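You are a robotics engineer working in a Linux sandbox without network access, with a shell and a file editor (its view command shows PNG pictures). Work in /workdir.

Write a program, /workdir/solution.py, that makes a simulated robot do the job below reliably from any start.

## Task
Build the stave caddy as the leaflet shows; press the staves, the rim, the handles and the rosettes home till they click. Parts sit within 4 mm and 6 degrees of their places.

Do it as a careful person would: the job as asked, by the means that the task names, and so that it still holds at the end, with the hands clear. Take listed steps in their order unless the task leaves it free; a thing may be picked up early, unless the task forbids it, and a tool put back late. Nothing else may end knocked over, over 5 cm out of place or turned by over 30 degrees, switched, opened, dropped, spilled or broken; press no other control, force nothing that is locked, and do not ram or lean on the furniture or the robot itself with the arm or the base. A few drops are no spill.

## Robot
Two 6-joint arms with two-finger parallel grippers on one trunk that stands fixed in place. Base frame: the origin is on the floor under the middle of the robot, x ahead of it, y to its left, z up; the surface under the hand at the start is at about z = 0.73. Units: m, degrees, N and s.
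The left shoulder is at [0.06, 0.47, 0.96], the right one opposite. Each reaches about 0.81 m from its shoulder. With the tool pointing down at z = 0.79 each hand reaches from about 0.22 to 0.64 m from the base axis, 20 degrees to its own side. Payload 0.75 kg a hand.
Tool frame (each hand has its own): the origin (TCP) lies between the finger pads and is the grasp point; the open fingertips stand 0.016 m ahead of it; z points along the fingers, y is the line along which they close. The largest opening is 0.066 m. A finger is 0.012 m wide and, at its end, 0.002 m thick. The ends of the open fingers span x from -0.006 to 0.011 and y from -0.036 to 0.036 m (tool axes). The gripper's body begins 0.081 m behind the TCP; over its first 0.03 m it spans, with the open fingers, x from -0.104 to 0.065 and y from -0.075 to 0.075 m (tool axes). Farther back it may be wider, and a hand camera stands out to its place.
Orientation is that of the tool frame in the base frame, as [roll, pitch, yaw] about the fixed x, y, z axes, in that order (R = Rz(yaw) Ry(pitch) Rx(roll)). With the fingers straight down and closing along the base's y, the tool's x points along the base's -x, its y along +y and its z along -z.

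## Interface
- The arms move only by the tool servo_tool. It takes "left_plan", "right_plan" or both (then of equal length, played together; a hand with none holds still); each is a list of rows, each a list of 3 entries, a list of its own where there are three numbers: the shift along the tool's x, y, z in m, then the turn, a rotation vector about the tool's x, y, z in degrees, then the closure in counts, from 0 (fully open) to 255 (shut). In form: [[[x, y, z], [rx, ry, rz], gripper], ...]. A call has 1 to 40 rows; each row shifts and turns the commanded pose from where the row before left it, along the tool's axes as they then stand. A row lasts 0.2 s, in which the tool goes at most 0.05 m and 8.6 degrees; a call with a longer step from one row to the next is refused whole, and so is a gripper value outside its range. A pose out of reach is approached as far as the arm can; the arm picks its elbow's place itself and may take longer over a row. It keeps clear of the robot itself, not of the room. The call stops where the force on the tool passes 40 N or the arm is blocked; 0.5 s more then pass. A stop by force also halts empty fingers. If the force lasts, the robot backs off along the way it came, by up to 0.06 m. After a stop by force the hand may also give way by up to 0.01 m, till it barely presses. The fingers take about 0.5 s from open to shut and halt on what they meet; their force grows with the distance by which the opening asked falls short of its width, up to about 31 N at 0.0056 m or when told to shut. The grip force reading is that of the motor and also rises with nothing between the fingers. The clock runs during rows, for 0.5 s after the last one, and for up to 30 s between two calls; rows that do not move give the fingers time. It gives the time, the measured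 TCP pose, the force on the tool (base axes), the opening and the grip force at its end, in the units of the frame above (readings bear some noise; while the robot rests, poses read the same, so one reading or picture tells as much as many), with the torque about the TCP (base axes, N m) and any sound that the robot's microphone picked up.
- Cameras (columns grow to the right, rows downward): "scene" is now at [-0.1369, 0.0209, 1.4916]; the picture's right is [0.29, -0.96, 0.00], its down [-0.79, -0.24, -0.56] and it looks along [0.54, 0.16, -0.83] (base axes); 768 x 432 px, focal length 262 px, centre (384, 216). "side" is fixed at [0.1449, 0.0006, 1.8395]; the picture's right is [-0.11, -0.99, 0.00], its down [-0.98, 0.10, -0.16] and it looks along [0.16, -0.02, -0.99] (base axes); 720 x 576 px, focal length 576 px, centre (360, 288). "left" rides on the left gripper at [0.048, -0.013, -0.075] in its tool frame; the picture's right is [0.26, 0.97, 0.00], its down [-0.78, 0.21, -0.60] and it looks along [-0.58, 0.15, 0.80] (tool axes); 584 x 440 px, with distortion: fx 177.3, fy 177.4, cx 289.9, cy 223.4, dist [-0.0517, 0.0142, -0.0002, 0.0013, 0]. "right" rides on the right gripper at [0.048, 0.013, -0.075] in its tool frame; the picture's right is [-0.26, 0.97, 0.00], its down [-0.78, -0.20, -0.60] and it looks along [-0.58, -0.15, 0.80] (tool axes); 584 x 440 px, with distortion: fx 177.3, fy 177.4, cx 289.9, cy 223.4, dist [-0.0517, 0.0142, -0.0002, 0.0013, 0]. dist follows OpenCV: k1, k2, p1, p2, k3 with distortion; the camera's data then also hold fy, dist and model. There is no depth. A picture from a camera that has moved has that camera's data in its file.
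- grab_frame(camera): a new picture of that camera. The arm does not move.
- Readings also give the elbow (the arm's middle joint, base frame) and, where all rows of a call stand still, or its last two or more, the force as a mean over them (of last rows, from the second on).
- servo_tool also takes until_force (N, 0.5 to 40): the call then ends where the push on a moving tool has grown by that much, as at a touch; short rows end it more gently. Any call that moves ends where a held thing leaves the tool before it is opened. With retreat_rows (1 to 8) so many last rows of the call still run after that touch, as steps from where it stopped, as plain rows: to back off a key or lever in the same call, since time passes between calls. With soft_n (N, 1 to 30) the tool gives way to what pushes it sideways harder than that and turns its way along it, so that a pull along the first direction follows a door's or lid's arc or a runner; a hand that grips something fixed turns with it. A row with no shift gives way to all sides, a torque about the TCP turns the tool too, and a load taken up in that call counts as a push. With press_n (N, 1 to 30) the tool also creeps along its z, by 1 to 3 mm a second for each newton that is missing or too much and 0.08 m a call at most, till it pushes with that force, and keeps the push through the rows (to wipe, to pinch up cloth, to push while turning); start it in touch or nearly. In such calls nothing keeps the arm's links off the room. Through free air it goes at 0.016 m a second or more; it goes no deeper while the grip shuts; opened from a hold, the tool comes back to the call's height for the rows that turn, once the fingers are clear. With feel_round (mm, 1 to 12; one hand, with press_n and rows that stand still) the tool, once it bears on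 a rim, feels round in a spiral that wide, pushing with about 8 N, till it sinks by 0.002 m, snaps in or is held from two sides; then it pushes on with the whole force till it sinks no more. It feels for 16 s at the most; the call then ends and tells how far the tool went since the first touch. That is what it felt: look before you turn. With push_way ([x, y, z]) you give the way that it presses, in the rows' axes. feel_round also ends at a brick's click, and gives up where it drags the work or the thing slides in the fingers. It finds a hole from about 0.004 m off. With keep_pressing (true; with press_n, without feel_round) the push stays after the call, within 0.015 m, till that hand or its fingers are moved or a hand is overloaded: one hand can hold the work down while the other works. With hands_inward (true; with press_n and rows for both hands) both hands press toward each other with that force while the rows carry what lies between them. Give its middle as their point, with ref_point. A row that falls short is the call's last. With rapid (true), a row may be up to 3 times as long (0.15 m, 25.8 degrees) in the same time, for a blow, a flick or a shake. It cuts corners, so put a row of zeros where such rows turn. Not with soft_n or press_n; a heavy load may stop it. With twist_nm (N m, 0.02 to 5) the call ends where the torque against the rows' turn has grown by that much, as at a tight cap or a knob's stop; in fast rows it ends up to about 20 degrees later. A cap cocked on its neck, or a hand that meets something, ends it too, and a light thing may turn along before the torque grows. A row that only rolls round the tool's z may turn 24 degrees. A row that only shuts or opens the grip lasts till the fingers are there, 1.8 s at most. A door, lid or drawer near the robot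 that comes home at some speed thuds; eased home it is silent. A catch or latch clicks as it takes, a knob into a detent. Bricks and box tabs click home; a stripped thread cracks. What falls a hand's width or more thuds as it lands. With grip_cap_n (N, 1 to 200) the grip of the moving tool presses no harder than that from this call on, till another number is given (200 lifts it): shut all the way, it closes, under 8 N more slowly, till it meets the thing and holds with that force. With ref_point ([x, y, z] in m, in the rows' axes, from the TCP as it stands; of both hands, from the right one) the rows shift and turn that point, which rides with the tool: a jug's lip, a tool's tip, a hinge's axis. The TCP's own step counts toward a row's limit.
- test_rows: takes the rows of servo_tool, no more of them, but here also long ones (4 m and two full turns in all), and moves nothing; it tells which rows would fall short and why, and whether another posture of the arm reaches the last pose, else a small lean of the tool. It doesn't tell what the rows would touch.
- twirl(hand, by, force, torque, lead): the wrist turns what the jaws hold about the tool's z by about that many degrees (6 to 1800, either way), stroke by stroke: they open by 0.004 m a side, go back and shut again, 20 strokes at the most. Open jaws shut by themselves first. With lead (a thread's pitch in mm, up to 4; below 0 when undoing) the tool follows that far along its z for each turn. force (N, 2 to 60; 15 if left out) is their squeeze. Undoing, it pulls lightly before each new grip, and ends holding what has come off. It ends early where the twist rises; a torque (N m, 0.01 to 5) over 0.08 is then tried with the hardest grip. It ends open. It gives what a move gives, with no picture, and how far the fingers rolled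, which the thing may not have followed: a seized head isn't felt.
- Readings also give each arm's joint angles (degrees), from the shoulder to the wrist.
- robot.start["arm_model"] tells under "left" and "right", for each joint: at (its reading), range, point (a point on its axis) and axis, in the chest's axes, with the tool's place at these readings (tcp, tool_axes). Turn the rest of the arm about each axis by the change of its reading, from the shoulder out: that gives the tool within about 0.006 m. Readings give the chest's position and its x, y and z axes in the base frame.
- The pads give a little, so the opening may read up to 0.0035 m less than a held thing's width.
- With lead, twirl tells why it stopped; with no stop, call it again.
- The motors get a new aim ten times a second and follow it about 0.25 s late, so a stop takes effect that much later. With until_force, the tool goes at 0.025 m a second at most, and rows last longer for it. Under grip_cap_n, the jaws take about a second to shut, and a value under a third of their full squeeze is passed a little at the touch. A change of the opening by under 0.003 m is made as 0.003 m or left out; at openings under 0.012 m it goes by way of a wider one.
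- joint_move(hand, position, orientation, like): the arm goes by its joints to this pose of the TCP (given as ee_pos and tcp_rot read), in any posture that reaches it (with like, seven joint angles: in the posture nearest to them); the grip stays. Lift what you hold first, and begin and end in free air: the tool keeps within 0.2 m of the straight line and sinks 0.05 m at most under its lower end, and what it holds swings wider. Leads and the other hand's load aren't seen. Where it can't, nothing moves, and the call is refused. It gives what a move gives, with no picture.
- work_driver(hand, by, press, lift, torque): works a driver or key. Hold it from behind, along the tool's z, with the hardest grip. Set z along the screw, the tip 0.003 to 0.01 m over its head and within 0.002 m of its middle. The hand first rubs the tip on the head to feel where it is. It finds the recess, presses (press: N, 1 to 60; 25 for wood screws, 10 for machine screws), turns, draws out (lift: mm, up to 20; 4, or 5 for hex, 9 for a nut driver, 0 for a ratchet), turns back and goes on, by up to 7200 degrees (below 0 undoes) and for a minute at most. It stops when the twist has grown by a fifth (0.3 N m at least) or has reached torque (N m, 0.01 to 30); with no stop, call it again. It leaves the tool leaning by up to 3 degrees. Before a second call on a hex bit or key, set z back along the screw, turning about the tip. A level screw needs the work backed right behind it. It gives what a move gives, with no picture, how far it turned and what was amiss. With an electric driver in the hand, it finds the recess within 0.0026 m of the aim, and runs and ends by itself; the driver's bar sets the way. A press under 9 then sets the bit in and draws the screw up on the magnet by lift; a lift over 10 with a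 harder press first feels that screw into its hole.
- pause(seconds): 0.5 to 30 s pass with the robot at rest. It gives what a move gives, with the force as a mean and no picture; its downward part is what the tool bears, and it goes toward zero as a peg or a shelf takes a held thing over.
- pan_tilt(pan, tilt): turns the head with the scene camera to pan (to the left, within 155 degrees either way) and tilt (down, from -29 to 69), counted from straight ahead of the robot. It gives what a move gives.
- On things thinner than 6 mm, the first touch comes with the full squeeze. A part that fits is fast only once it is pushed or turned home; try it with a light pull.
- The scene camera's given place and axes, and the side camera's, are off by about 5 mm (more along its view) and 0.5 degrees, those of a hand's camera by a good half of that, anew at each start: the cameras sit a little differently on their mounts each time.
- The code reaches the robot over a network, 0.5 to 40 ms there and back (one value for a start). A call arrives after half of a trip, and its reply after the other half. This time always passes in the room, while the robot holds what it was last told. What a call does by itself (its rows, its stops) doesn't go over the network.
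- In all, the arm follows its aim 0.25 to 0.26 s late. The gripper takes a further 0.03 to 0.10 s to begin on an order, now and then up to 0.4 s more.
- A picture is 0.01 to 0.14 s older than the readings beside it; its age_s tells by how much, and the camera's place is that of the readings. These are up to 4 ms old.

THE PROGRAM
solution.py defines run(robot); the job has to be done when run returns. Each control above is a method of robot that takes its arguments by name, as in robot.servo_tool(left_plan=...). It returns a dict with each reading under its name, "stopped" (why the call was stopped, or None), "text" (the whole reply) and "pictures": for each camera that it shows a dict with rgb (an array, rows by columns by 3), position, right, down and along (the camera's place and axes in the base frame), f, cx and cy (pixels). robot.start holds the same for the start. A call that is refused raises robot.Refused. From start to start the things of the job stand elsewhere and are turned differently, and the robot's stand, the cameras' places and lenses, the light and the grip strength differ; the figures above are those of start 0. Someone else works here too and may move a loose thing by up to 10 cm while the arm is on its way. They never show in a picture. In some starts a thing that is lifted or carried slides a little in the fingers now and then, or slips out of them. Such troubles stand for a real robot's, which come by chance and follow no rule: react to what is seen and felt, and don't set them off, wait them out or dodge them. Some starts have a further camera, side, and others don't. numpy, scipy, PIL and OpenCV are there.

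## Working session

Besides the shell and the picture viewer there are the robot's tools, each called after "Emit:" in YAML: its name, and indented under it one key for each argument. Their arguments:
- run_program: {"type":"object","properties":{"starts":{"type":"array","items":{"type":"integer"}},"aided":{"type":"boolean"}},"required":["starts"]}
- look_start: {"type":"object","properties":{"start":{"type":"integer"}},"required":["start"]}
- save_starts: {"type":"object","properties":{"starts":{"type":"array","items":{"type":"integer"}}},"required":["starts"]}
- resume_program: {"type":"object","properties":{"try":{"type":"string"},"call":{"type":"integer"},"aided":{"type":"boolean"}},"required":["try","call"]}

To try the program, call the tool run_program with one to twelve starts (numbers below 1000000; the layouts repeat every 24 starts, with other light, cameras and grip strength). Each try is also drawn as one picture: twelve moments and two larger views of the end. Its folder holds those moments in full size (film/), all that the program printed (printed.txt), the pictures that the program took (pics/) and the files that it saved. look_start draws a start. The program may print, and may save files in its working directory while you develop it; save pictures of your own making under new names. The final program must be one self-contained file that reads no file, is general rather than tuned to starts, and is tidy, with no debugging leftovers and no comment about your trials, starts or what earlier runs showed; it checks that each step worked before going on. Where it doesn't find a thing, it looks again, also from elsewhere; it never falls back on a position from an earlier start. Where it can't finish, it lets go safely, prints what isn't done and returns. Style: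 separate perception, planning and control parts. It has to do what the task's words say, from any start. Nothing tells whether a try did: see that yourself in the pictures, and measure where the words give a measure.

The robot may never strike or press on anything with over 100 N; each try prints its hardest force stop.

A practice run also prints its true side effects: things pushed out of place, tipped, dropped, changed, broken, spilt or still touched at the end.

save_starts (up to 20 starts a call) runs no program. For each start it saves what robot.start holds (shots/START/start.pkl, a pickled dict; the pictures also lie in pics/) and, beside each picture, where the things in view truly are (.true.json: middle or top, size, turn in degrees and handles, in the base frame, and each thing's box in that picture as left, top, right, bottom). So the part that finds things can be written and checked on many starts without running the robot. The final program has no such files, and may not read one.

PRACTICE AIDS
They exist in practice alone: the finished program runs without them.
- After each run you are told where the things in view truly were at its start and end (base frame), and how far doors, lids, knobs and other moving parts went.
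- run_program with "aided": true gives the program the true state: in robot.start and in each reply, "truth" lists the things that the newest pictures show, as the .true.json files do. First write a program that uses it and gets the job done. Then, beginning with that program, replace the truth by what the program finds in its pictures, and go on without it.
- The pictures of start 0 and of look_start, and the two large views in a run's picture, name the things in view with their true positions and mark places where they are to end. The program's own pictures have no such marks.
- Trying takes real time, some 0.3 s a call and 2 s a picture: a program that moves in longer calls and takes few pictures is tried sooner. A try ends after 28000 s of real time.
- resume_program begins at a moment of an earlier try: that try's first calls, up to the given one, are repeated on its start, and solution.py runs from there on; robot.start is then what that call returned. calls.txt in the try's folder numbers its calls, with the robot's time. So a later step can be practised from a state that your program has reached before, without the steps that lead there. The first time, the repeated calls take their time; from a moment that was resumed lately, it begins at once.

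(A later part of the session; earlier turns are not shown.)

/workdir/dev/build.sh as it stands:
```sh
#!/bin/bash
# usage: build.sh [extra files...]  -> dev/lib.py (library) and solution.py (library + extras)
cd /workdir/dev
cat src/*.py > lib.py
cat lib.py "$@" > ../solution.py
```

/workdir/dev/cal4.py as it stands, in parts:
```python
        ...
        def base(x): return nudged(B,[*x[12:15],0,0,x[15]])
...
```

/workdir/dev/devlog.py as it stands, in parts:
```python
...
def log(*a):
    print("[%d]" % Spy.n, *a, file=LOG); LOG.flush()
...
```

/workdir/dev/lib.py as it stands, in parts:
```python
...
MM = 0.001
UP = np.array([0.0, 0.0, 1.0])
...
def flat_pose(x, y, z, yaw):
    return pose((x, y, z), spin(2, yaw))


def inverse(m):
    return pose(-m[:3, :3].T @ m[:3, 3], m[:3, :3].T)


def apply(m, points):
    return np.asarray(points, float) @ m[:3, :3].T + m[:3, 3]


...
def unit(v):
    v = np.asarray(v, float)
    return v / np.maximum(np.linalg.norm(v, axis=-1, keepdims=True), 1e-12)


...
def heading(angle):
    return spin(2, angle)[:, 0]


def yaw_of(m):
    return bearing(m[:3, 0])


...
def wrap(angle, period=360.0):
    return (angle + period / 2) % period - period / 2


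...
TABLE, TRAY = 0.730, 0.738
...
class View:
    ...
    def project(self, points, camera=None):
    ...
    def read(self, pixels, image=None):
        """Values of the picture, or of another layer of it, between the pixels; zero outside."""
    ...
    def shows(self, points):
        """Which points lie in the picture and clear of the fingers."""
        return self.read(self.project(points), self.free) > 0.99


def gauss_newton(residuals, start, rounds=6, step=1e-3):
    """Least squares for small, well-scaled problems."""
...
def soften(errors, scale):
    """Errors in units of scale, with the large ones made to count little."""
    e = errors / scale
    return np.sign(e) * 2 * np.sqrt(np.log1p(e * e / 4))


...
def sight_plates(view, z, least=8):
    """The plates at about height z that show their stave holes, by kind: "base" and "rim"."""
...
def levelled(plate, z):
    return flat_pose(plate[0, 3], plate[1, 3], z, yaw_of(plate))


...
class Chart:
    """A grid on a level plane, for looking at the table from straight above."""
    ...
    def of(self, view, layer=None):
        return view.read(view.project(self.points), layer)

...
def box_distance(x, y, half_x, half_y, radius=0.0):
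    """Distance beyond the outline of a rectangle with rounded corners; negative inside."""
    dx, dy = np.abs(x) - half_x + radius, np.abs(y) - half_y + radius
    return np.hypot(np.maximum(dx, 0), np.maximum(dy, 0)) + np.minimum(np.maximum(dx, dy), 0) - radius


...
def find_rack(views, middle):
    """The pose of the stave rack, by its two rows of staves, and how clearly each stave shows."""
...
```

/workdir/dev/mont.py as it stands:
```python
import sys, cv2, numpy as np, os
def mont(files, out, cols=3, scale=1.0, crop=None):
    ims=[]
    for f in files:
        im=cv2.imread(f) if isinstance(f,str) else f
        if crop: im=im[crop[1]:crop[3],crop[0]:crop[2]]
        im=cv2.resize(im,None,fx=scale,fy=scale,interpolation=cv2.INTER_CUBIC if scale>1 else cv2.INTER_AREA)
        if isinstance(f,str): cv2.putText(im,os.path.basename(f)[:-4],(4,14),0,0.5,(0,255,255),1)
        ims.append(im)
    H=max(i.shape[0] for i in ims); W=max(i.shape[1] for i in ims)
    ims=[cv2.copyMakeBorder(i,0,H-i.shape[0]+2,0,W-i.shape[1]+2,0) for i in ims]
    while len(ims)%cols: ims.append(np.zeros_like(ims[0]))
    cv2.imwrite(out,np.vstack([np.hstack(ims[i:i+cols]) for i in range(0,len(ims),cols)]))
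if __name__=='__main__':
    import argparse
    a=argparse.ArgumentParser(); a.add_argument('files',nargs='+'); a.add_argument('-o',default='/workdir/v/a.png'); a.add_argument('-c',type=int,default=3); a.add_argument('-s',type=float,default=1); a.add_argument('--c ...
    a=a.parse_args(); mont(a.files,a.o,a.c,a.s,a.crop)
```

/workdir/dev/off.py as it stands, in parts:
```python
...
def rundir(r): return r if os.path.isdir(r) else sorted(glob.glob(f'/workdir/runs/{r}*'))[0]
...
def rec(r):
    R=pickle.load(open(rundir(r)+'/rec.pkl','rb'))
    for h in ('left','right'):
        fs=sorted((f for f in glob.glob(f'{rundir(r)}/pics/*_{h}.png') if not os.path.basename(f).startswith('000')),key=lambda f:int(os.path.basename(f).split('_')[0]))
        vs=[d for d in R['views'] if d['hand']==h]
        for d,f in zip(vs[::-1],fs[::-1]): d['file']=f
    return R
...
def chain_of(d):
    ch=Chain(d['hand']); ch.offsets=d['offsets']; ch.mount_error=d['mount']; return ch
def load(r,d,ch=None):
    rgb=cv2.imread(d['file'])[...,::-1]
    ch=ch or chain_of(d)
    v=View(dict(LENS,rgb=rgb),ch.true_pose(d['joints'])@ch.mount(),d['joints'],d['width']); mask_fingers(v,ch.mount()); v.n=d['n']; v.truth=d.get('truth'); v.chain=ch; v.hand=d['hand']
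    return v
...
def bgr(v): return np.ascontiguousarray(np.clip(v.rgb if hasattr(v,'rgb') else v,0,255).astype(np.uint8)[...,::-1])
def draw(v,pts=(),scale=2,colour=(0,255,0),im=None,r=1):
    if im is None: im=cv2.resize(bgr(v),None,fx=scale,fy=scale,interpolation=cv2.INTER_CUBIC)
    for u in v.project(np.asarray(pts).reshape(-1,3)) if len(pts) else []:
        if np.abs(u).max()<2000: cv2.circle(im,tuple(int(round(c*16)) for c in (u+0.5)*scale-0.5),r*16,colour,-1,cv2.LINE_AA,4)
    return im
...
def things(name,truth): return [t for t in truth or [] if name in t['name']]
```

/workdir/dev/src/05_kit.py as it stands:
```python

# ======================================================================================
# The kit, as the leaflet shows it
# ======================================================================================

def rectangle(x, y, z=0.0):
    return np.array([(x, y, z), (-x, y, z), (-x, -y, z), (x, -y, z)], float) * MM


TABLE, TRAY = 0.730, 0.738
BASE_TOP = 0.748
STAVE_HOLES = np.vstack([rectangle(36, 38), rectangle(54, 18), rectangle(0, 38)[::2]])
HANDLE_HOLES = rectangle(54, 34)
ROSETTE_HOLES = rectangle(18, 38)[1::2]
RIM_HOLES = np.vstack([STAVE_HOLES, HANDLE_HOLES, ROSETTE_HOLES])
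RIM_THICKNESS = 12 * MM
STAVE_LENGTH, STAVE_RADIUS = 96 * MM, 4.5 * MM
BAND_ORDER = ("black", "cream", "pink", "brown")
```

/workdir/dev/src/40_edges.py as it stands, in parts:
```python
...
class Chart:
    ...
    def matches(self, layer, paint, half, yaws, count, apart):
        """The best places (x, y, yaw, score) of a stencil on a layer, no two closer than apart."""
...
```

```bash
cd /workdir/dev; grep -v "hover\|\] in \|bear" ../runs/016_start0/log.txt | cut -c1-150 
```

```text
[44] pair 0.05882176467941097 4.45309567122267 42.55212328836532
[52] corner [-0.02 -0.97 -1.27]
[53] [0.  0.  5.7] [1.25 2.18] corner [ 2.06 -3.85 -0.7 ] rot [ 0.71  1.25 -1.86]
[54] [-0.2  0.8  5.2] [0.76 2.23] corner [ 5.68 -3.78  0.66] rot [ 0.78  0.59 -1.39]
[55] [ 2.5 -0.5  4.7] [0.53 2.94] corner [ 7.46 -5.44  2.3 ] rot [ 0.12  0.09 -1.66]
[56] [2.7 2.3 1.7] [0.5  3.06] corner [ 1.13 -0.78  2.8 ] rot [-0.1   0.03 -0.07]
[57] [1.4 1.7 1.2] [1.6  4.48] corner [-4.18  1.1   3.08] rot [-0.03  0.39  0.51]
[58] [-1.7 -3.9  6.7] [0.47 2.2 ] corner [-0.17  2.1   2.94] rot [ 0.05 -0.31 -0.06]
[59] [-1.  -0.8  7.1] [-0.62  0.04] corner [-0.    1.91  2.82] rot [-0.03 -0.5   0.82]
[63] base [346.59  15.51 747.82] -165.5939332341982
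[63] pair 0.05882176467941097 15.598565754606494 47.173590161726764
[71] corner [-1.15 -2.21 -1.16]
[72] [-2.1 -3.2 12.2] [1.59 1.87] corner [-2.64  2.56 -0.87] rot [ 0.94  1.02 -0.95]
[73] [-0.1  0.3 11.3] [ 0.52 -0.36] corner [-4.65  6.53 -0.17] rot [ 1.58  1.49 -0.84]
[74] [ 2.4  4.5 10.3] [ 0.17 -1.78] corner [-6.26  6.69  0.65] rot [ 1.98  1.73 -1.11]
[75] [ 0.4  3.  13.5] [ 0.51 -2.26] corner [-6.71  5.51  0.8 ] rot [ 1.98  1.96 -1.77]
[76] [ 1.   4.3 13.7] [ 1.03 -2.45] corner [-6.38  4.77  1.09] rot [ 2.05  2.37 -1.96]
[77] [ 1.3  8.2 13.3] [ 1.27 -3.1 ] corner [-6.53  5.98  1.77] rot [ 2.37  2.11 -2.11]
[78] [-1.5  7.9  6.4] [ 2.59 -2.24] corner [-7.07  2.84  1.81] rot [ 1.81  2.61 -2.37]
[82] base [339.06   0.82 748.  ] 174.6698431115641
[82] pair 0.05882176467941097 7.459986394932564 43.65363003027255
[90] corner [ 0.99 -2.2  -1.  ]
[91] [-3.6 -4.7  9. ] [2.7  3.36] corner [-4.91 -1.   -1.48] rot [ 0.64  1.71 -1.57]
[92] [-8.1 -5.3 12.6] [2.95 3.21] corner [-3.59  2.76 -1.59] rot [ 0.31  0.43 -0.14]
[93] [-9.  -7.7 13.8] [3.69 3.76] corner [-3.7   2.06 -1.84] rot [ 0.22  0.22 -0.42]
[94] [-7.6 -5.8 12. ] [4.02 3.96] corner [-1.97  1.22 -1.23] rot [-0.19  0.24  0.11]
[95] [-7.3 -6.  11.5] [3.75 3.59] corner [ 0.11  0.29 -0.65] rot [-0.4  -0.2   0.25]
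[96] [-9.3 -6.4 11.8] [4.45 4.65] corner [ 0.34 -1.27 -0.09] rot [-0.54 -0.21  0.53]
[97] [-1.9 -1.2  1.5] [4.3  4.65] corner [ 1.7  -1.15 -0.24] rot [-0.41 -0.33 -0.04]
[101] base [419.16  16.42 748.43] -140.78471942872773
[101] pair 0.05882176467941097 12.702085104128905 49.32938768240845
[109] corner [-1.3  -2.73 -1.18]
[110] [2.8 3.1 1.5] [2.14 3.31] corner [ 2.59 -2.26 -0.95] rot [-0.03  0.29 -0.48]
[111] [4.6 3.9 1.6] [2.41 3.94] corner [ 1.78 -2.08 -1.51] rot [ 0.25  0.22 -0.59]
[112] [4.2 4.4 2.1] [1.41 2.65] corner [ 0.89  1.27 -1.22] rot [ 0.9   0.26 -0.39]
[113] [4.5 4.1 2.7] [0.53 1.4 ] corner [ 0.31  1.91 -1.23] rot [ 0.89  0.62 -0.65]
[114] [4.4 4.2 3.4] [0.48 1.18] corner [-0.93  1.06 -0.99] rot [ 1.15  1.16 -1.08]
[115] [4.3 3.4 3.6] [0.52 1.06] corner [-1.01  0.9  -1.15] rot [ 1.28  1.44 -1.27]
[116] [4.1 4.7 3.2] [0.68 1.09] corner [-1.27  0.72 -1.15] rot [ 1.25  1.54 -1.36]
[120] base [305.93 -18.97 747.85] 171.08222788749143
[120] checkpoint moved
```

```bash
cd /workdir/dev; cat > t4.py <<'EOF'
from off import *
import warnings; warnings.simplefilter('ignore')
ims=[];ims2=[];ims3=[]
for s in (0,1,9,17,23,4):
    run=f'008_start{s}'; R=rec(run); ck=int(glob.glob(rundir(run)+'/ck_*')[0].split('_')[-1][:-4])
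    fin={d['hand']:chain_of(d) for d in R['views']}
    V=[load(run,d,fin[d['hand']]) for d in R['views'] if d['n']<=ck]
    ch=Chart((0.42,0),0.27,TABLE,2*MM)
    L=np.array([np.where(v.shows(ch.points)[...,None],ch.of(v),np.nan) for v in V])
    M=np.nan_to_num(np.nanmedian(L,0))
    o=lambda m: np.ascontiguousarray(m.transpose(1,0,2)[::-1,::-1])
    ims.append(o(bgr(M))); g=M[...,1]/(M[...,0]+1); b=M[...,2]/(M[...,0]+1)
    ims2.append(o(cv2.applyColorMap(np.clip((g-0.6)/0.45*255,0,255).astype(np.uint8),cv2.COLORMAP_JET)))
    ims3.append(o(cv2.applyColorMap(np.clip((b-0.4)/0.7*255,0,255).astype(np.uint8),cv2.COLORMAP_JET)))
mont(ims+ims2+ims3,'/workdir/v/a.png',6)
EOF
python3 t4.py
```

```text
(no output)
```

View /workdir/v/a.png

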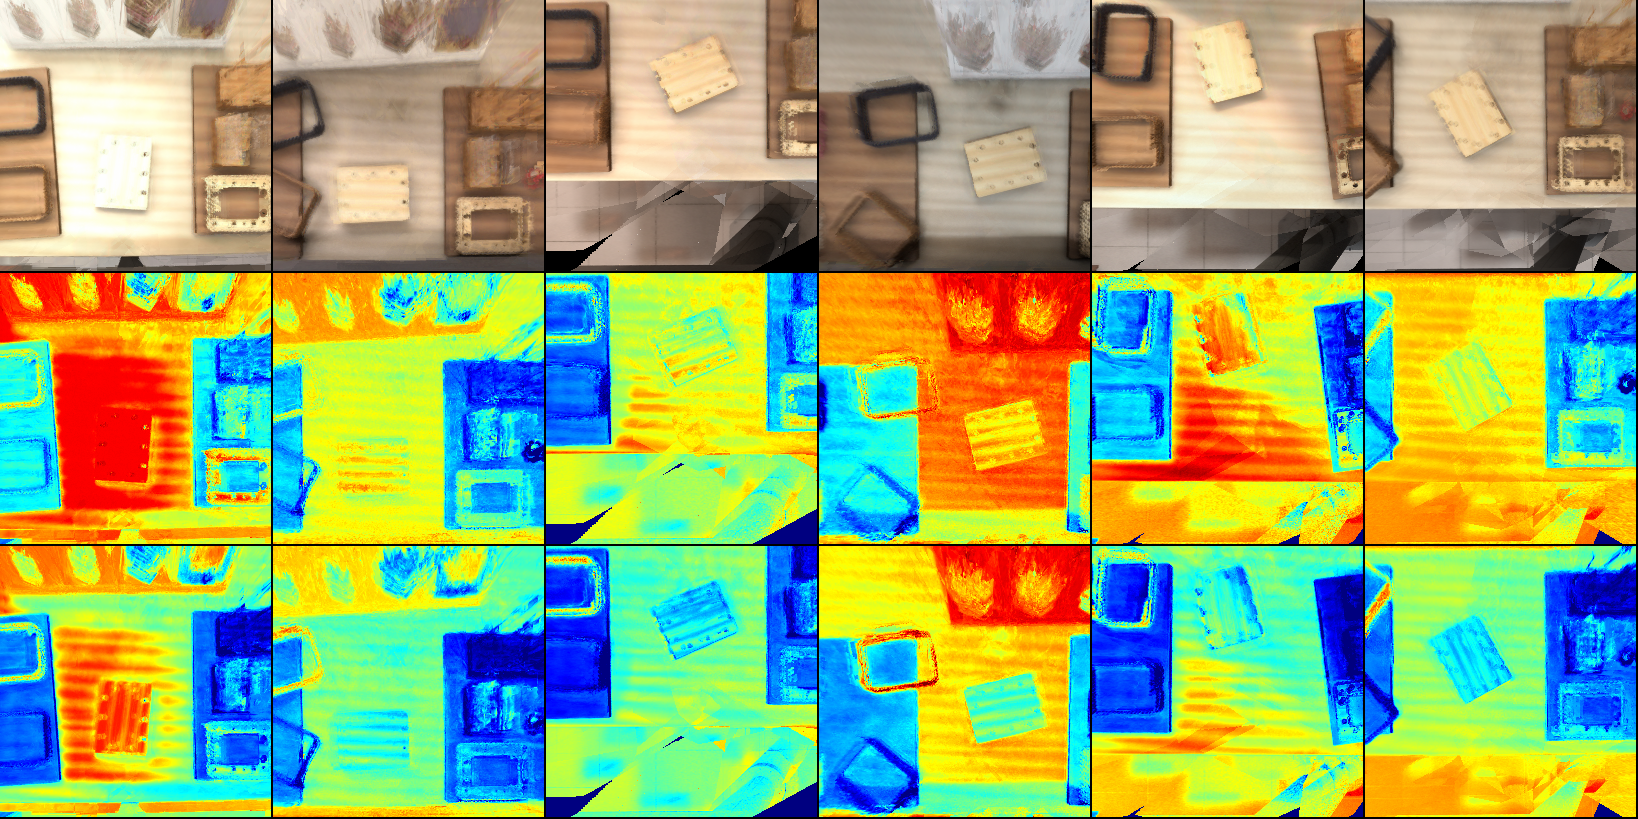

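```bash
cd /workdir/dev; cat > src/41_table.py <<'EOF'


# ======================================================================================
# Perception: the table
# ======================================================================================

def mosaic(chart, views):
    """The middle colour of each cell of a chart over the views that show it; black if none does."""
    layers = np.array([np.where(view.shows(chart.points)[..., None], chart.of(view), np.nan) for view in views])
    layers[0][np.isnan(layers).all(0)] = 0
    return np.nanmedian(layers, 0).astype(np.float32)


def sight_room(views, base):
    """Points of the table about the base, and how far each is from the nearest edge of anything else."""
    chart = Chart((0.42, base[1, 3]), 0.27, TABLE, 2 * MM)
    smooth = cv2.GaussianBlur(np.log(mosaic(chart, views) + 25), (0, 0), 1.0)
    slope = np.hypot(cv2.Sobel(smooth, cv2.CV_32F, 1, 0), cv2.Sobel(smooth, cv2.CV_32F, 0, 1)).max(2) / 8
    local = apply(inverse(base), chart.points)
    edges = (slope > 0.03) & (box_distance(local[..., 0], local[..., 1], *BASE_HALF) > 0.02)
    labels, _ = ndimage.label(edges, np.ones((3, 3)))
    edges &= np.bincount(labels.ravel())[labels] > 40
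    return chart.points, ndimage.distance_transform_edt(~edges) * chart.cell
EOF
cat >> src/05_kit.py <<'EOF'
BASE_HALF = (68 * MM, 52 * MM)
EOF
./build.sh; cat > t4.py <<'EOF'
from off import *
ims=[]
for s in (0,1,9,17,23,4):
    run=f'008_start{s}'; R=rec(run); ck=int(glob.glob(rundir(run)+'/ck_*')[0].split('_')[-1][:-4])
    fin={d['hand']:chain_of(d) for d in R['views']}
    V=[load(run,d,fin[d['hand']]) for d in R['views'] if d['n']<=ck]
    B=levelled(sight_plates(V[-1],BASE_TOP)['base'].plate,BASE_TOP)
    t=time.time(); P,room=sight_room(V,B); print(time.time()-t)
    M=bgr(mosaic(Chart((0.42,B[1,3]),0.27,TABLE,2*MM),V)); M[room==0]=(0,0,255); M[room>0.075]=(0,255,0); M[room>0.088]=(255,0,0)
    ims.append(np.ascontiguousarray(M.transpose(1,0,2)[::-1,::-1]))
mont(ims,'/workdir/v/a.png',6)
EOF
python3 t4.py
```

```text
0.37217283248901367
0.2499220371246338
0.2515869140625
0.25351548194885254
0.24260354042053223
0.24455881118774414
```

View /workdir/v/a.png

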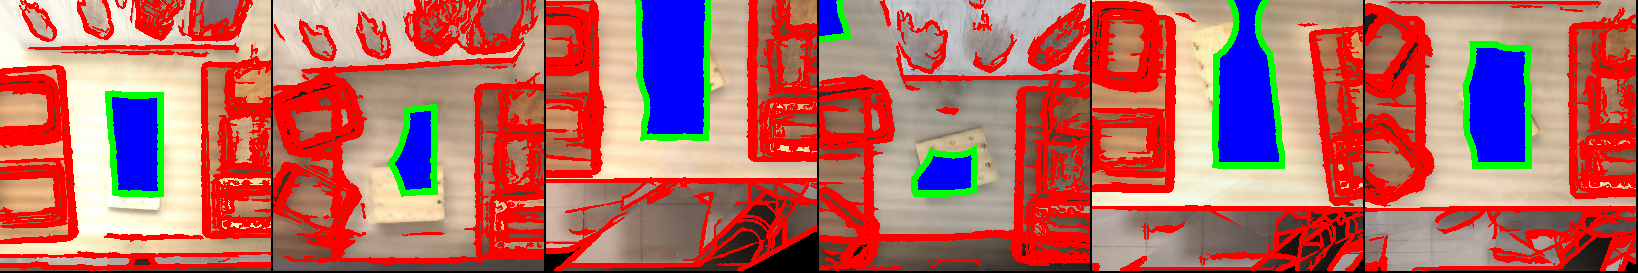

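```bash
cd /workdir/dev; sed -i 's/slope > 0.03)/slope > 0.035)/; s/\[labels\] > 40/[labels] > 120/' src/41_table.py
cat >> src/40_edges.py <<'EOF'


def trace(view, points, tangents, image, reach):
    """The edges next to an outline: their pixels, normals and weights; NaN weighs what is hidden."""
    pixels = view.project(points)
    normals = unit(view.project(points + tangents * MM) - pixels)[:, ::-1] * [1, -1]
    steps = np.arange(-reach - 1.25, reach + 1.26, 0.25)
    profiles = view.read(pixels[:, None] + normals[:, None] * steps[:, None], image).reshape(len(points), len(steps), -1)
    slopes, steps = np.sqrt(np.mean((profiles[:, 8:] - profiles[:, :-8]) ** 2, axis=2)), steps[4:-4]
    peaks = (slopes[:, 1:-1] >= slopes[:, :-2]) & (slopes[:, 1:-1] >= slopes[:, 2:])
    ranks = peaks * slopes[:, 1:-1] * np.exp(-(steps[1:-1] / reach) ** 2)
    best, rows = ranks.argmax(1) + 1, np.arange(len(points))
    before, top, after = (slopes[rows, best + k] for k in (-1, 0, 1))
    offsets = steps[best] + 0.125 * np.clip((after - before) / np.maximum(2 * top - before - after, 1e-6), -1, 1)
    weights = (ranks.max(1) > 0) * np.clip((top - 5) / 15, 0, 1)
    shown = view.read(pixels, view.free) > 0.99
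    return pixels + normals * offsets[:, None], normals, np.where(shown, weights, np.nan)


def fit_outline(views, outline, spread, start=None, layer=None, reaches=(3.0, 2.0, 1.5)):
    """Fits a model to the edges in some views.

    outline(parameters, eye) gives the model's points and tangents; each parameter is expected
    within its spread of zero. Returns the parameters, and for each view and point how well an
    edge bears it out (0 to 1; NaN where it is hidden).
    """
    spread = np.array(spread, float)
    x = np.zeros(len(spread)) if start is None else start / spread
    images = [view.rgb if layer is None else layer(view) for view in views]

    def misses(x):
        return np.array([((view.project(outline(x * spread, view.eye)[0]) - edge) * normal).sum(1)
                         for view, (edge, normal, _) in zip(views, traces)])

    for reach in reaches:
        traces = [trace(view, *outline(x * spread, view.eye), image, reach) for view, image in zip(views, images)]
        weights = np.array([t[2] for t in traces])
        x = gauss_newton(lambda x: np.r_[(soften(misses(x), 0.15 * reach) * np.nan_to_num(weights)).ravel(),
                                         soften(x, 1.0)], x, 3)
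    return x * spread, weights * (np.abs(misses(x)) < 0.8)


def support(marks):
    """The share of an outline's visible points that edges bear out; little if few are visible."""
    return np.nansum(marks) / max(np.isfinite(marks).sum(), 0.3 * np.size(marks))


def circles(centres, radius, count=10):
    """Points and tangents of level circles."""
    angles = 2 * np.pi * np.arange(count) / count
    out = np.column_stack([np.cos(angles), np.sin(angles), np.zeros(count)])
    points = np.reshape(centres, (-1, 1, 3)) + radius * out
    return points.reshape(-1, 3), np.tile(np.cross(UP, out), (len(points), 1))


def box_sides(half_x, half_y, inset, count):
    """Points along a rectangle's four sides, short of its corners, and their outward normals."""
    points, normals = [], []
    for angle, (out, along) in zip((0, 90, 180, 270), itertools.cycle([(half_x, half_y), (half_y, half_x)])):
        points += [out * heading(angle) + s * heading(angle + 90) for s in np.linspace(inset - along, along - inset, count)]
        normals += [heading(angle)] * count
    return np.array(points), np.array(normals)


def moved(place, change):
    """A level pose shifted along the base's x and y (mm) and turned."""
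    return flat_pose(place[0, 3] + change[0] * MM, place[1, 3] + change[1] * MM, place[2, 3], yaw_of(place) + change[2])
EOF
cat >> src/05_kit.py <<'EOF'
PAD_HALF, PAD_THICKNESS = (46 * MM, 29 * MM), 14 * MM
EOF
cat > src/43_pad.py <<'EOF'


PAD_SIDES = box_sides(*PAD_HALF, 5 * MM, 9)


def blueness(view):
    if "blue" not in view.cache:
        view.cache["blue"] = 150 * np.log((view.rgb[..., 2] + 15) / (view.rgb[..., 1] + 15))
    return view.cache["blue"]


def fit_pad(views, place):
    """The pose of the pad's underside, from a guess, and how well its outline bears that out."""
    def outline(change, eye):
        pad = moved(place, change)
        points, normals = apply(pad, PAD_SIDES[0]), PAD_SIDES[1] @ pad[:3, :3].T
        hidden = ((eye - points) * normals).sum(1) < 0
        return points + hidden[:, None] * PAD_THICKNESS * UP, np.cross(UP, normals)

    change, marks = fit_outline(views, outline, (10, 10, 10), layer=blueness, reaches=(6, 3, 2))
    return moved(place, change), support(marks)


def pad_guesses(view, middle, half, z):
    """Poses of patches that are purple and as large as the pad, the likeliest first."""
    chart = Chart(middle, half, z + 0.7 * PAD_THICKNESS, 2 * MM)
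    shown = view.shows(chart.points)
    if not shown.any():
        return []
    layer = chart.of(view, blueness(view))
    layer = shown * np.clip(layer - np.median(layer[shown]), -15, 70)

    def paint(x, y):
        beyond = box_distance(x, y, *PAD_HALF)
        inside, around = beyond < 0, (beyond > 4 * MM) & (beyond < 16 * MM)
        return inside / inside.sum() - around / around.sum()

    found = chart.matches(layer, paint, 0.07, np.arange(0, 180, 5), 3, 0.05)
    return [flat_pose(x, y, z, yaw) for x, y, yaw, score in found if score > 12]


def find_pad(view, middle, half, z):
    """The pose of the pad if the view shows it lying at height z, else None."""
    fits = [fit_pad([view], guess) for guess in pad_guesses(view, middle, half, z)]
    fits = [fit for fit in fits if fit[1] > 0.6]
    return max(fits, key=lambda fit: fit[1])[0] if fits else None
EOF
./build.sh; cat > t5.py <<'EOF'
from off import *
ims=[]
for s in (0,1,9,17,23,4):
    run=f'008_start{s}'; R=rec(run); D=[d for d in R['views'] if d['hand']=='right'][-6:]; V=[load(run,d) for d in D]
    tr=things('pad',R['calls'][0][3]['truth'] or D[0]['truth'])[0]
    for v in V:
        t=time.time(); F=[fit_pad([v],g) for g in pad_guesses(v,(0.4,-0.3),0.3,TRAY)]
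        print(s,v.n,[(np.round((p[:2,3]-tr['centre'][:2])*1000,1).tolist(),round(wrap(yaw_of(p)-tr['yaw'],180),1),round(q,2)) for p,q in F],round(time.time()-t,2))
    p=F[0][0]; P=apply(p,PAD_SIDES[0]); u=v.project(p[:3,3]).astype(int)*3
    ims.append(draw(v,np.r_[P,P+[0,0,.014]],3)[max(u[1]-200,0):u[1]+200,u[0]-250:u[0]+250])
mont(ims,'/workdir/v/a.png',3)
EOF
python3 t5.py | sed 's/np.float64//g'
```

```text
0 60 [([332.6, 260.1], (-82.2), (0.48))] 0.15
0 62 [([3.7, 5.1], (0.2), (1.0)), ([3.6, 51.2], (0.1), (0.39)), ([3.7, -46.0], (0.0), (0.22))] 0.13
0 64 [] 0.12
0 66 [([347.5, 260.7], (-71.4), (0.39))] 0.13
0 68 [([344.2, 281.6], (27.9), (0.46)), ([368.6, 237.9], (-0.2), (0.35))] 0.13
0 70 [([3.3, 4.7], (0.3), (1.0)), ([388.4, 260.2], (-61.2), (0.48)), ([3.1, 50.8], (0.3), (0.33))] 0.13
1 26 [([436.9, 252.2], (-7.4), (0.44)), ([-65.7, 134.3], (-25.4), (0.22)), ([-64.0, 200.8], (-23.6), (0.29))] 0.13
1 58 [] 0.12
1 60 [([13.1, -0.0], (-1.1), (0.06)), ([441.4, -237.8], (-24.0), (0.12)), ([-55.4, -224.1], (51.7), (0.05))] 0.13
1 62 [] 0.12
1 64 [] 0.12
1 66 [([388.0, 290.0], (-85.9), (0.36))] 0.13
9 62 [([4.9, 1.8], (0.6), (0.63))] 0.12
9 64 [([5.2, 0.1], (0.1), (0.8)), ([40.6, 6.8], (-3.1), (0.35))] 0.13
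9 66 [] 0.12
9 68 [] 0.12
9 70 [] 0.12
9 72 [([5.7, -0.1], (-0.1), (0.86))] 0.12
17 62 [([311.5, 98.5], (-89.8), (0.36)), ([371.5, 97.2], (89.0), (0.48))] 0.13
17 64 [([1.0, -2.3], (-0.5), (0.85)), ([326.5, 104.3], (86.8), (0.64)), ([2.8, 51.8], (-1.2), (0.21))] 0.13
17 66 [([311.2, 82.6], (0.9), (0.25))] 0.12
17 68 [([321.1, 108.7], (84.6), (0.4)), ([375.2, 104.5], (89.6), (0.54))] 0.13
17 70 [([319.4, 109.4], (89.2), (0.36)), ([374.4, 109.6], (-86.0), (0.41))] 0.13
17 72 [([1.0, -2.1], (-0.3), (0.87)), ([362.8, 114.6], (-81.6), (0.45)), ([1.3, 48.8], (0.8), (0.25))] 0.13
23 62 [([-3.1, -1.1], (-0.7), (0.66)), ([-38.3, 39.1], (-1.0), (0.17)), ([27.7, -37.3], (-1.7), (0.21))] 0.14
23 64 [([-3.6, -1.7], (-0.7), (0.69)), ([-38.0, 37.7], (-1.0), (0.22))] 0.13
23 66 [] 0.12
23 68 [([11.7, -15.1], (-56.4), (0.11))] 0.12
23 70 [] 0.12
23 72 [([-4.6, -1.8], (-0.5), (0.78)), ([28.4, -38.3], (0.3), (0.19))] 0.13
4 62 [([0.1, 2.6], (0.5), (0.97)), ([38.6, 40.0], (-1.7), (0.24)), ([-35.5, -33.0], (0.0), (0.26))] 0.14
4 64 [([-0.9, 1.8], (0.7), (0.97)), ([36.0, 38.7], (-0.7), (0.37)), ([-33.7, -31.7], (0.8), (0.19))] 0.13
4 66 [([229.0, -195.5], (-45.2), (0.1))] 0.13
4 68 [] 0.12
4 70 [] 0.12
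4 72 [([-0.1, 2.3], (0.6), (0.81)), ([35.0, 41.9], (4.8), (0.13)), ([-33.0, -198.5], (-45.1), (0.06))] 0.13
```

View /workdir/v/a.png

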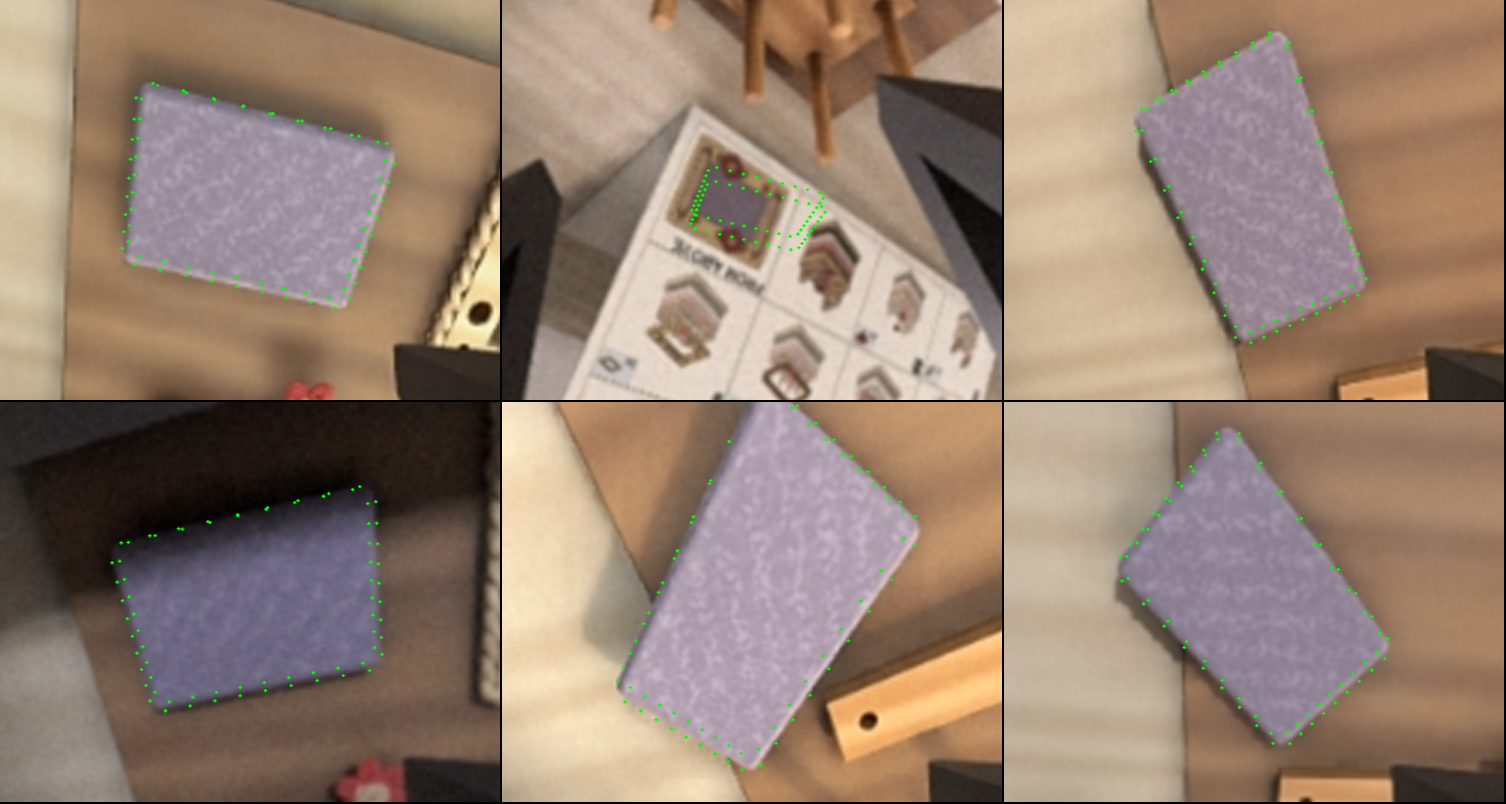

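```bash
cd /workdir/dev; cat > t6.py <<'EOF'
from off import *
ims=[]
for s in (0,1,9,17,23,4):
    run=f'008_start{s}'; R=rec(run); fin={d['hand']:chain_of(d) for d in R['views']}
    D=[d for d in R['views'] if d['hand']=='right']; V=[load(run,d,fin['right']) for d in D[7:]]
    rack,sc=find_rack(V[-3:-1],(0.52,-0.3))
    ch=Chart((-0.1,0),0.19,0.755,0.7*MM); ch.points=apply(rack*np.array([[1]*4,[1]*4,[1,1,1,0],[1]*4]),ch.points)
    M=bgr(mosaic(ch,V)); M=np.ascontiguousarray(M.transpose(1,0,2)[::-1,::-1]); n=M.shape[0]//2
    for x in range(-250,100,50):
        for y in range(-150,200,50): cv2.drawMarker(M,(int(n-y/0.7),int(n-(x+100)/0.7)),(0,255,0),cv2.MARKER_CROSS,9 if (x,y)!=(0,0) else 25)
    ims.append(M)
mont(ims,'/workdir/v/a.png',3)
EOF
python3 t6.py
```

```text
(no output)
```

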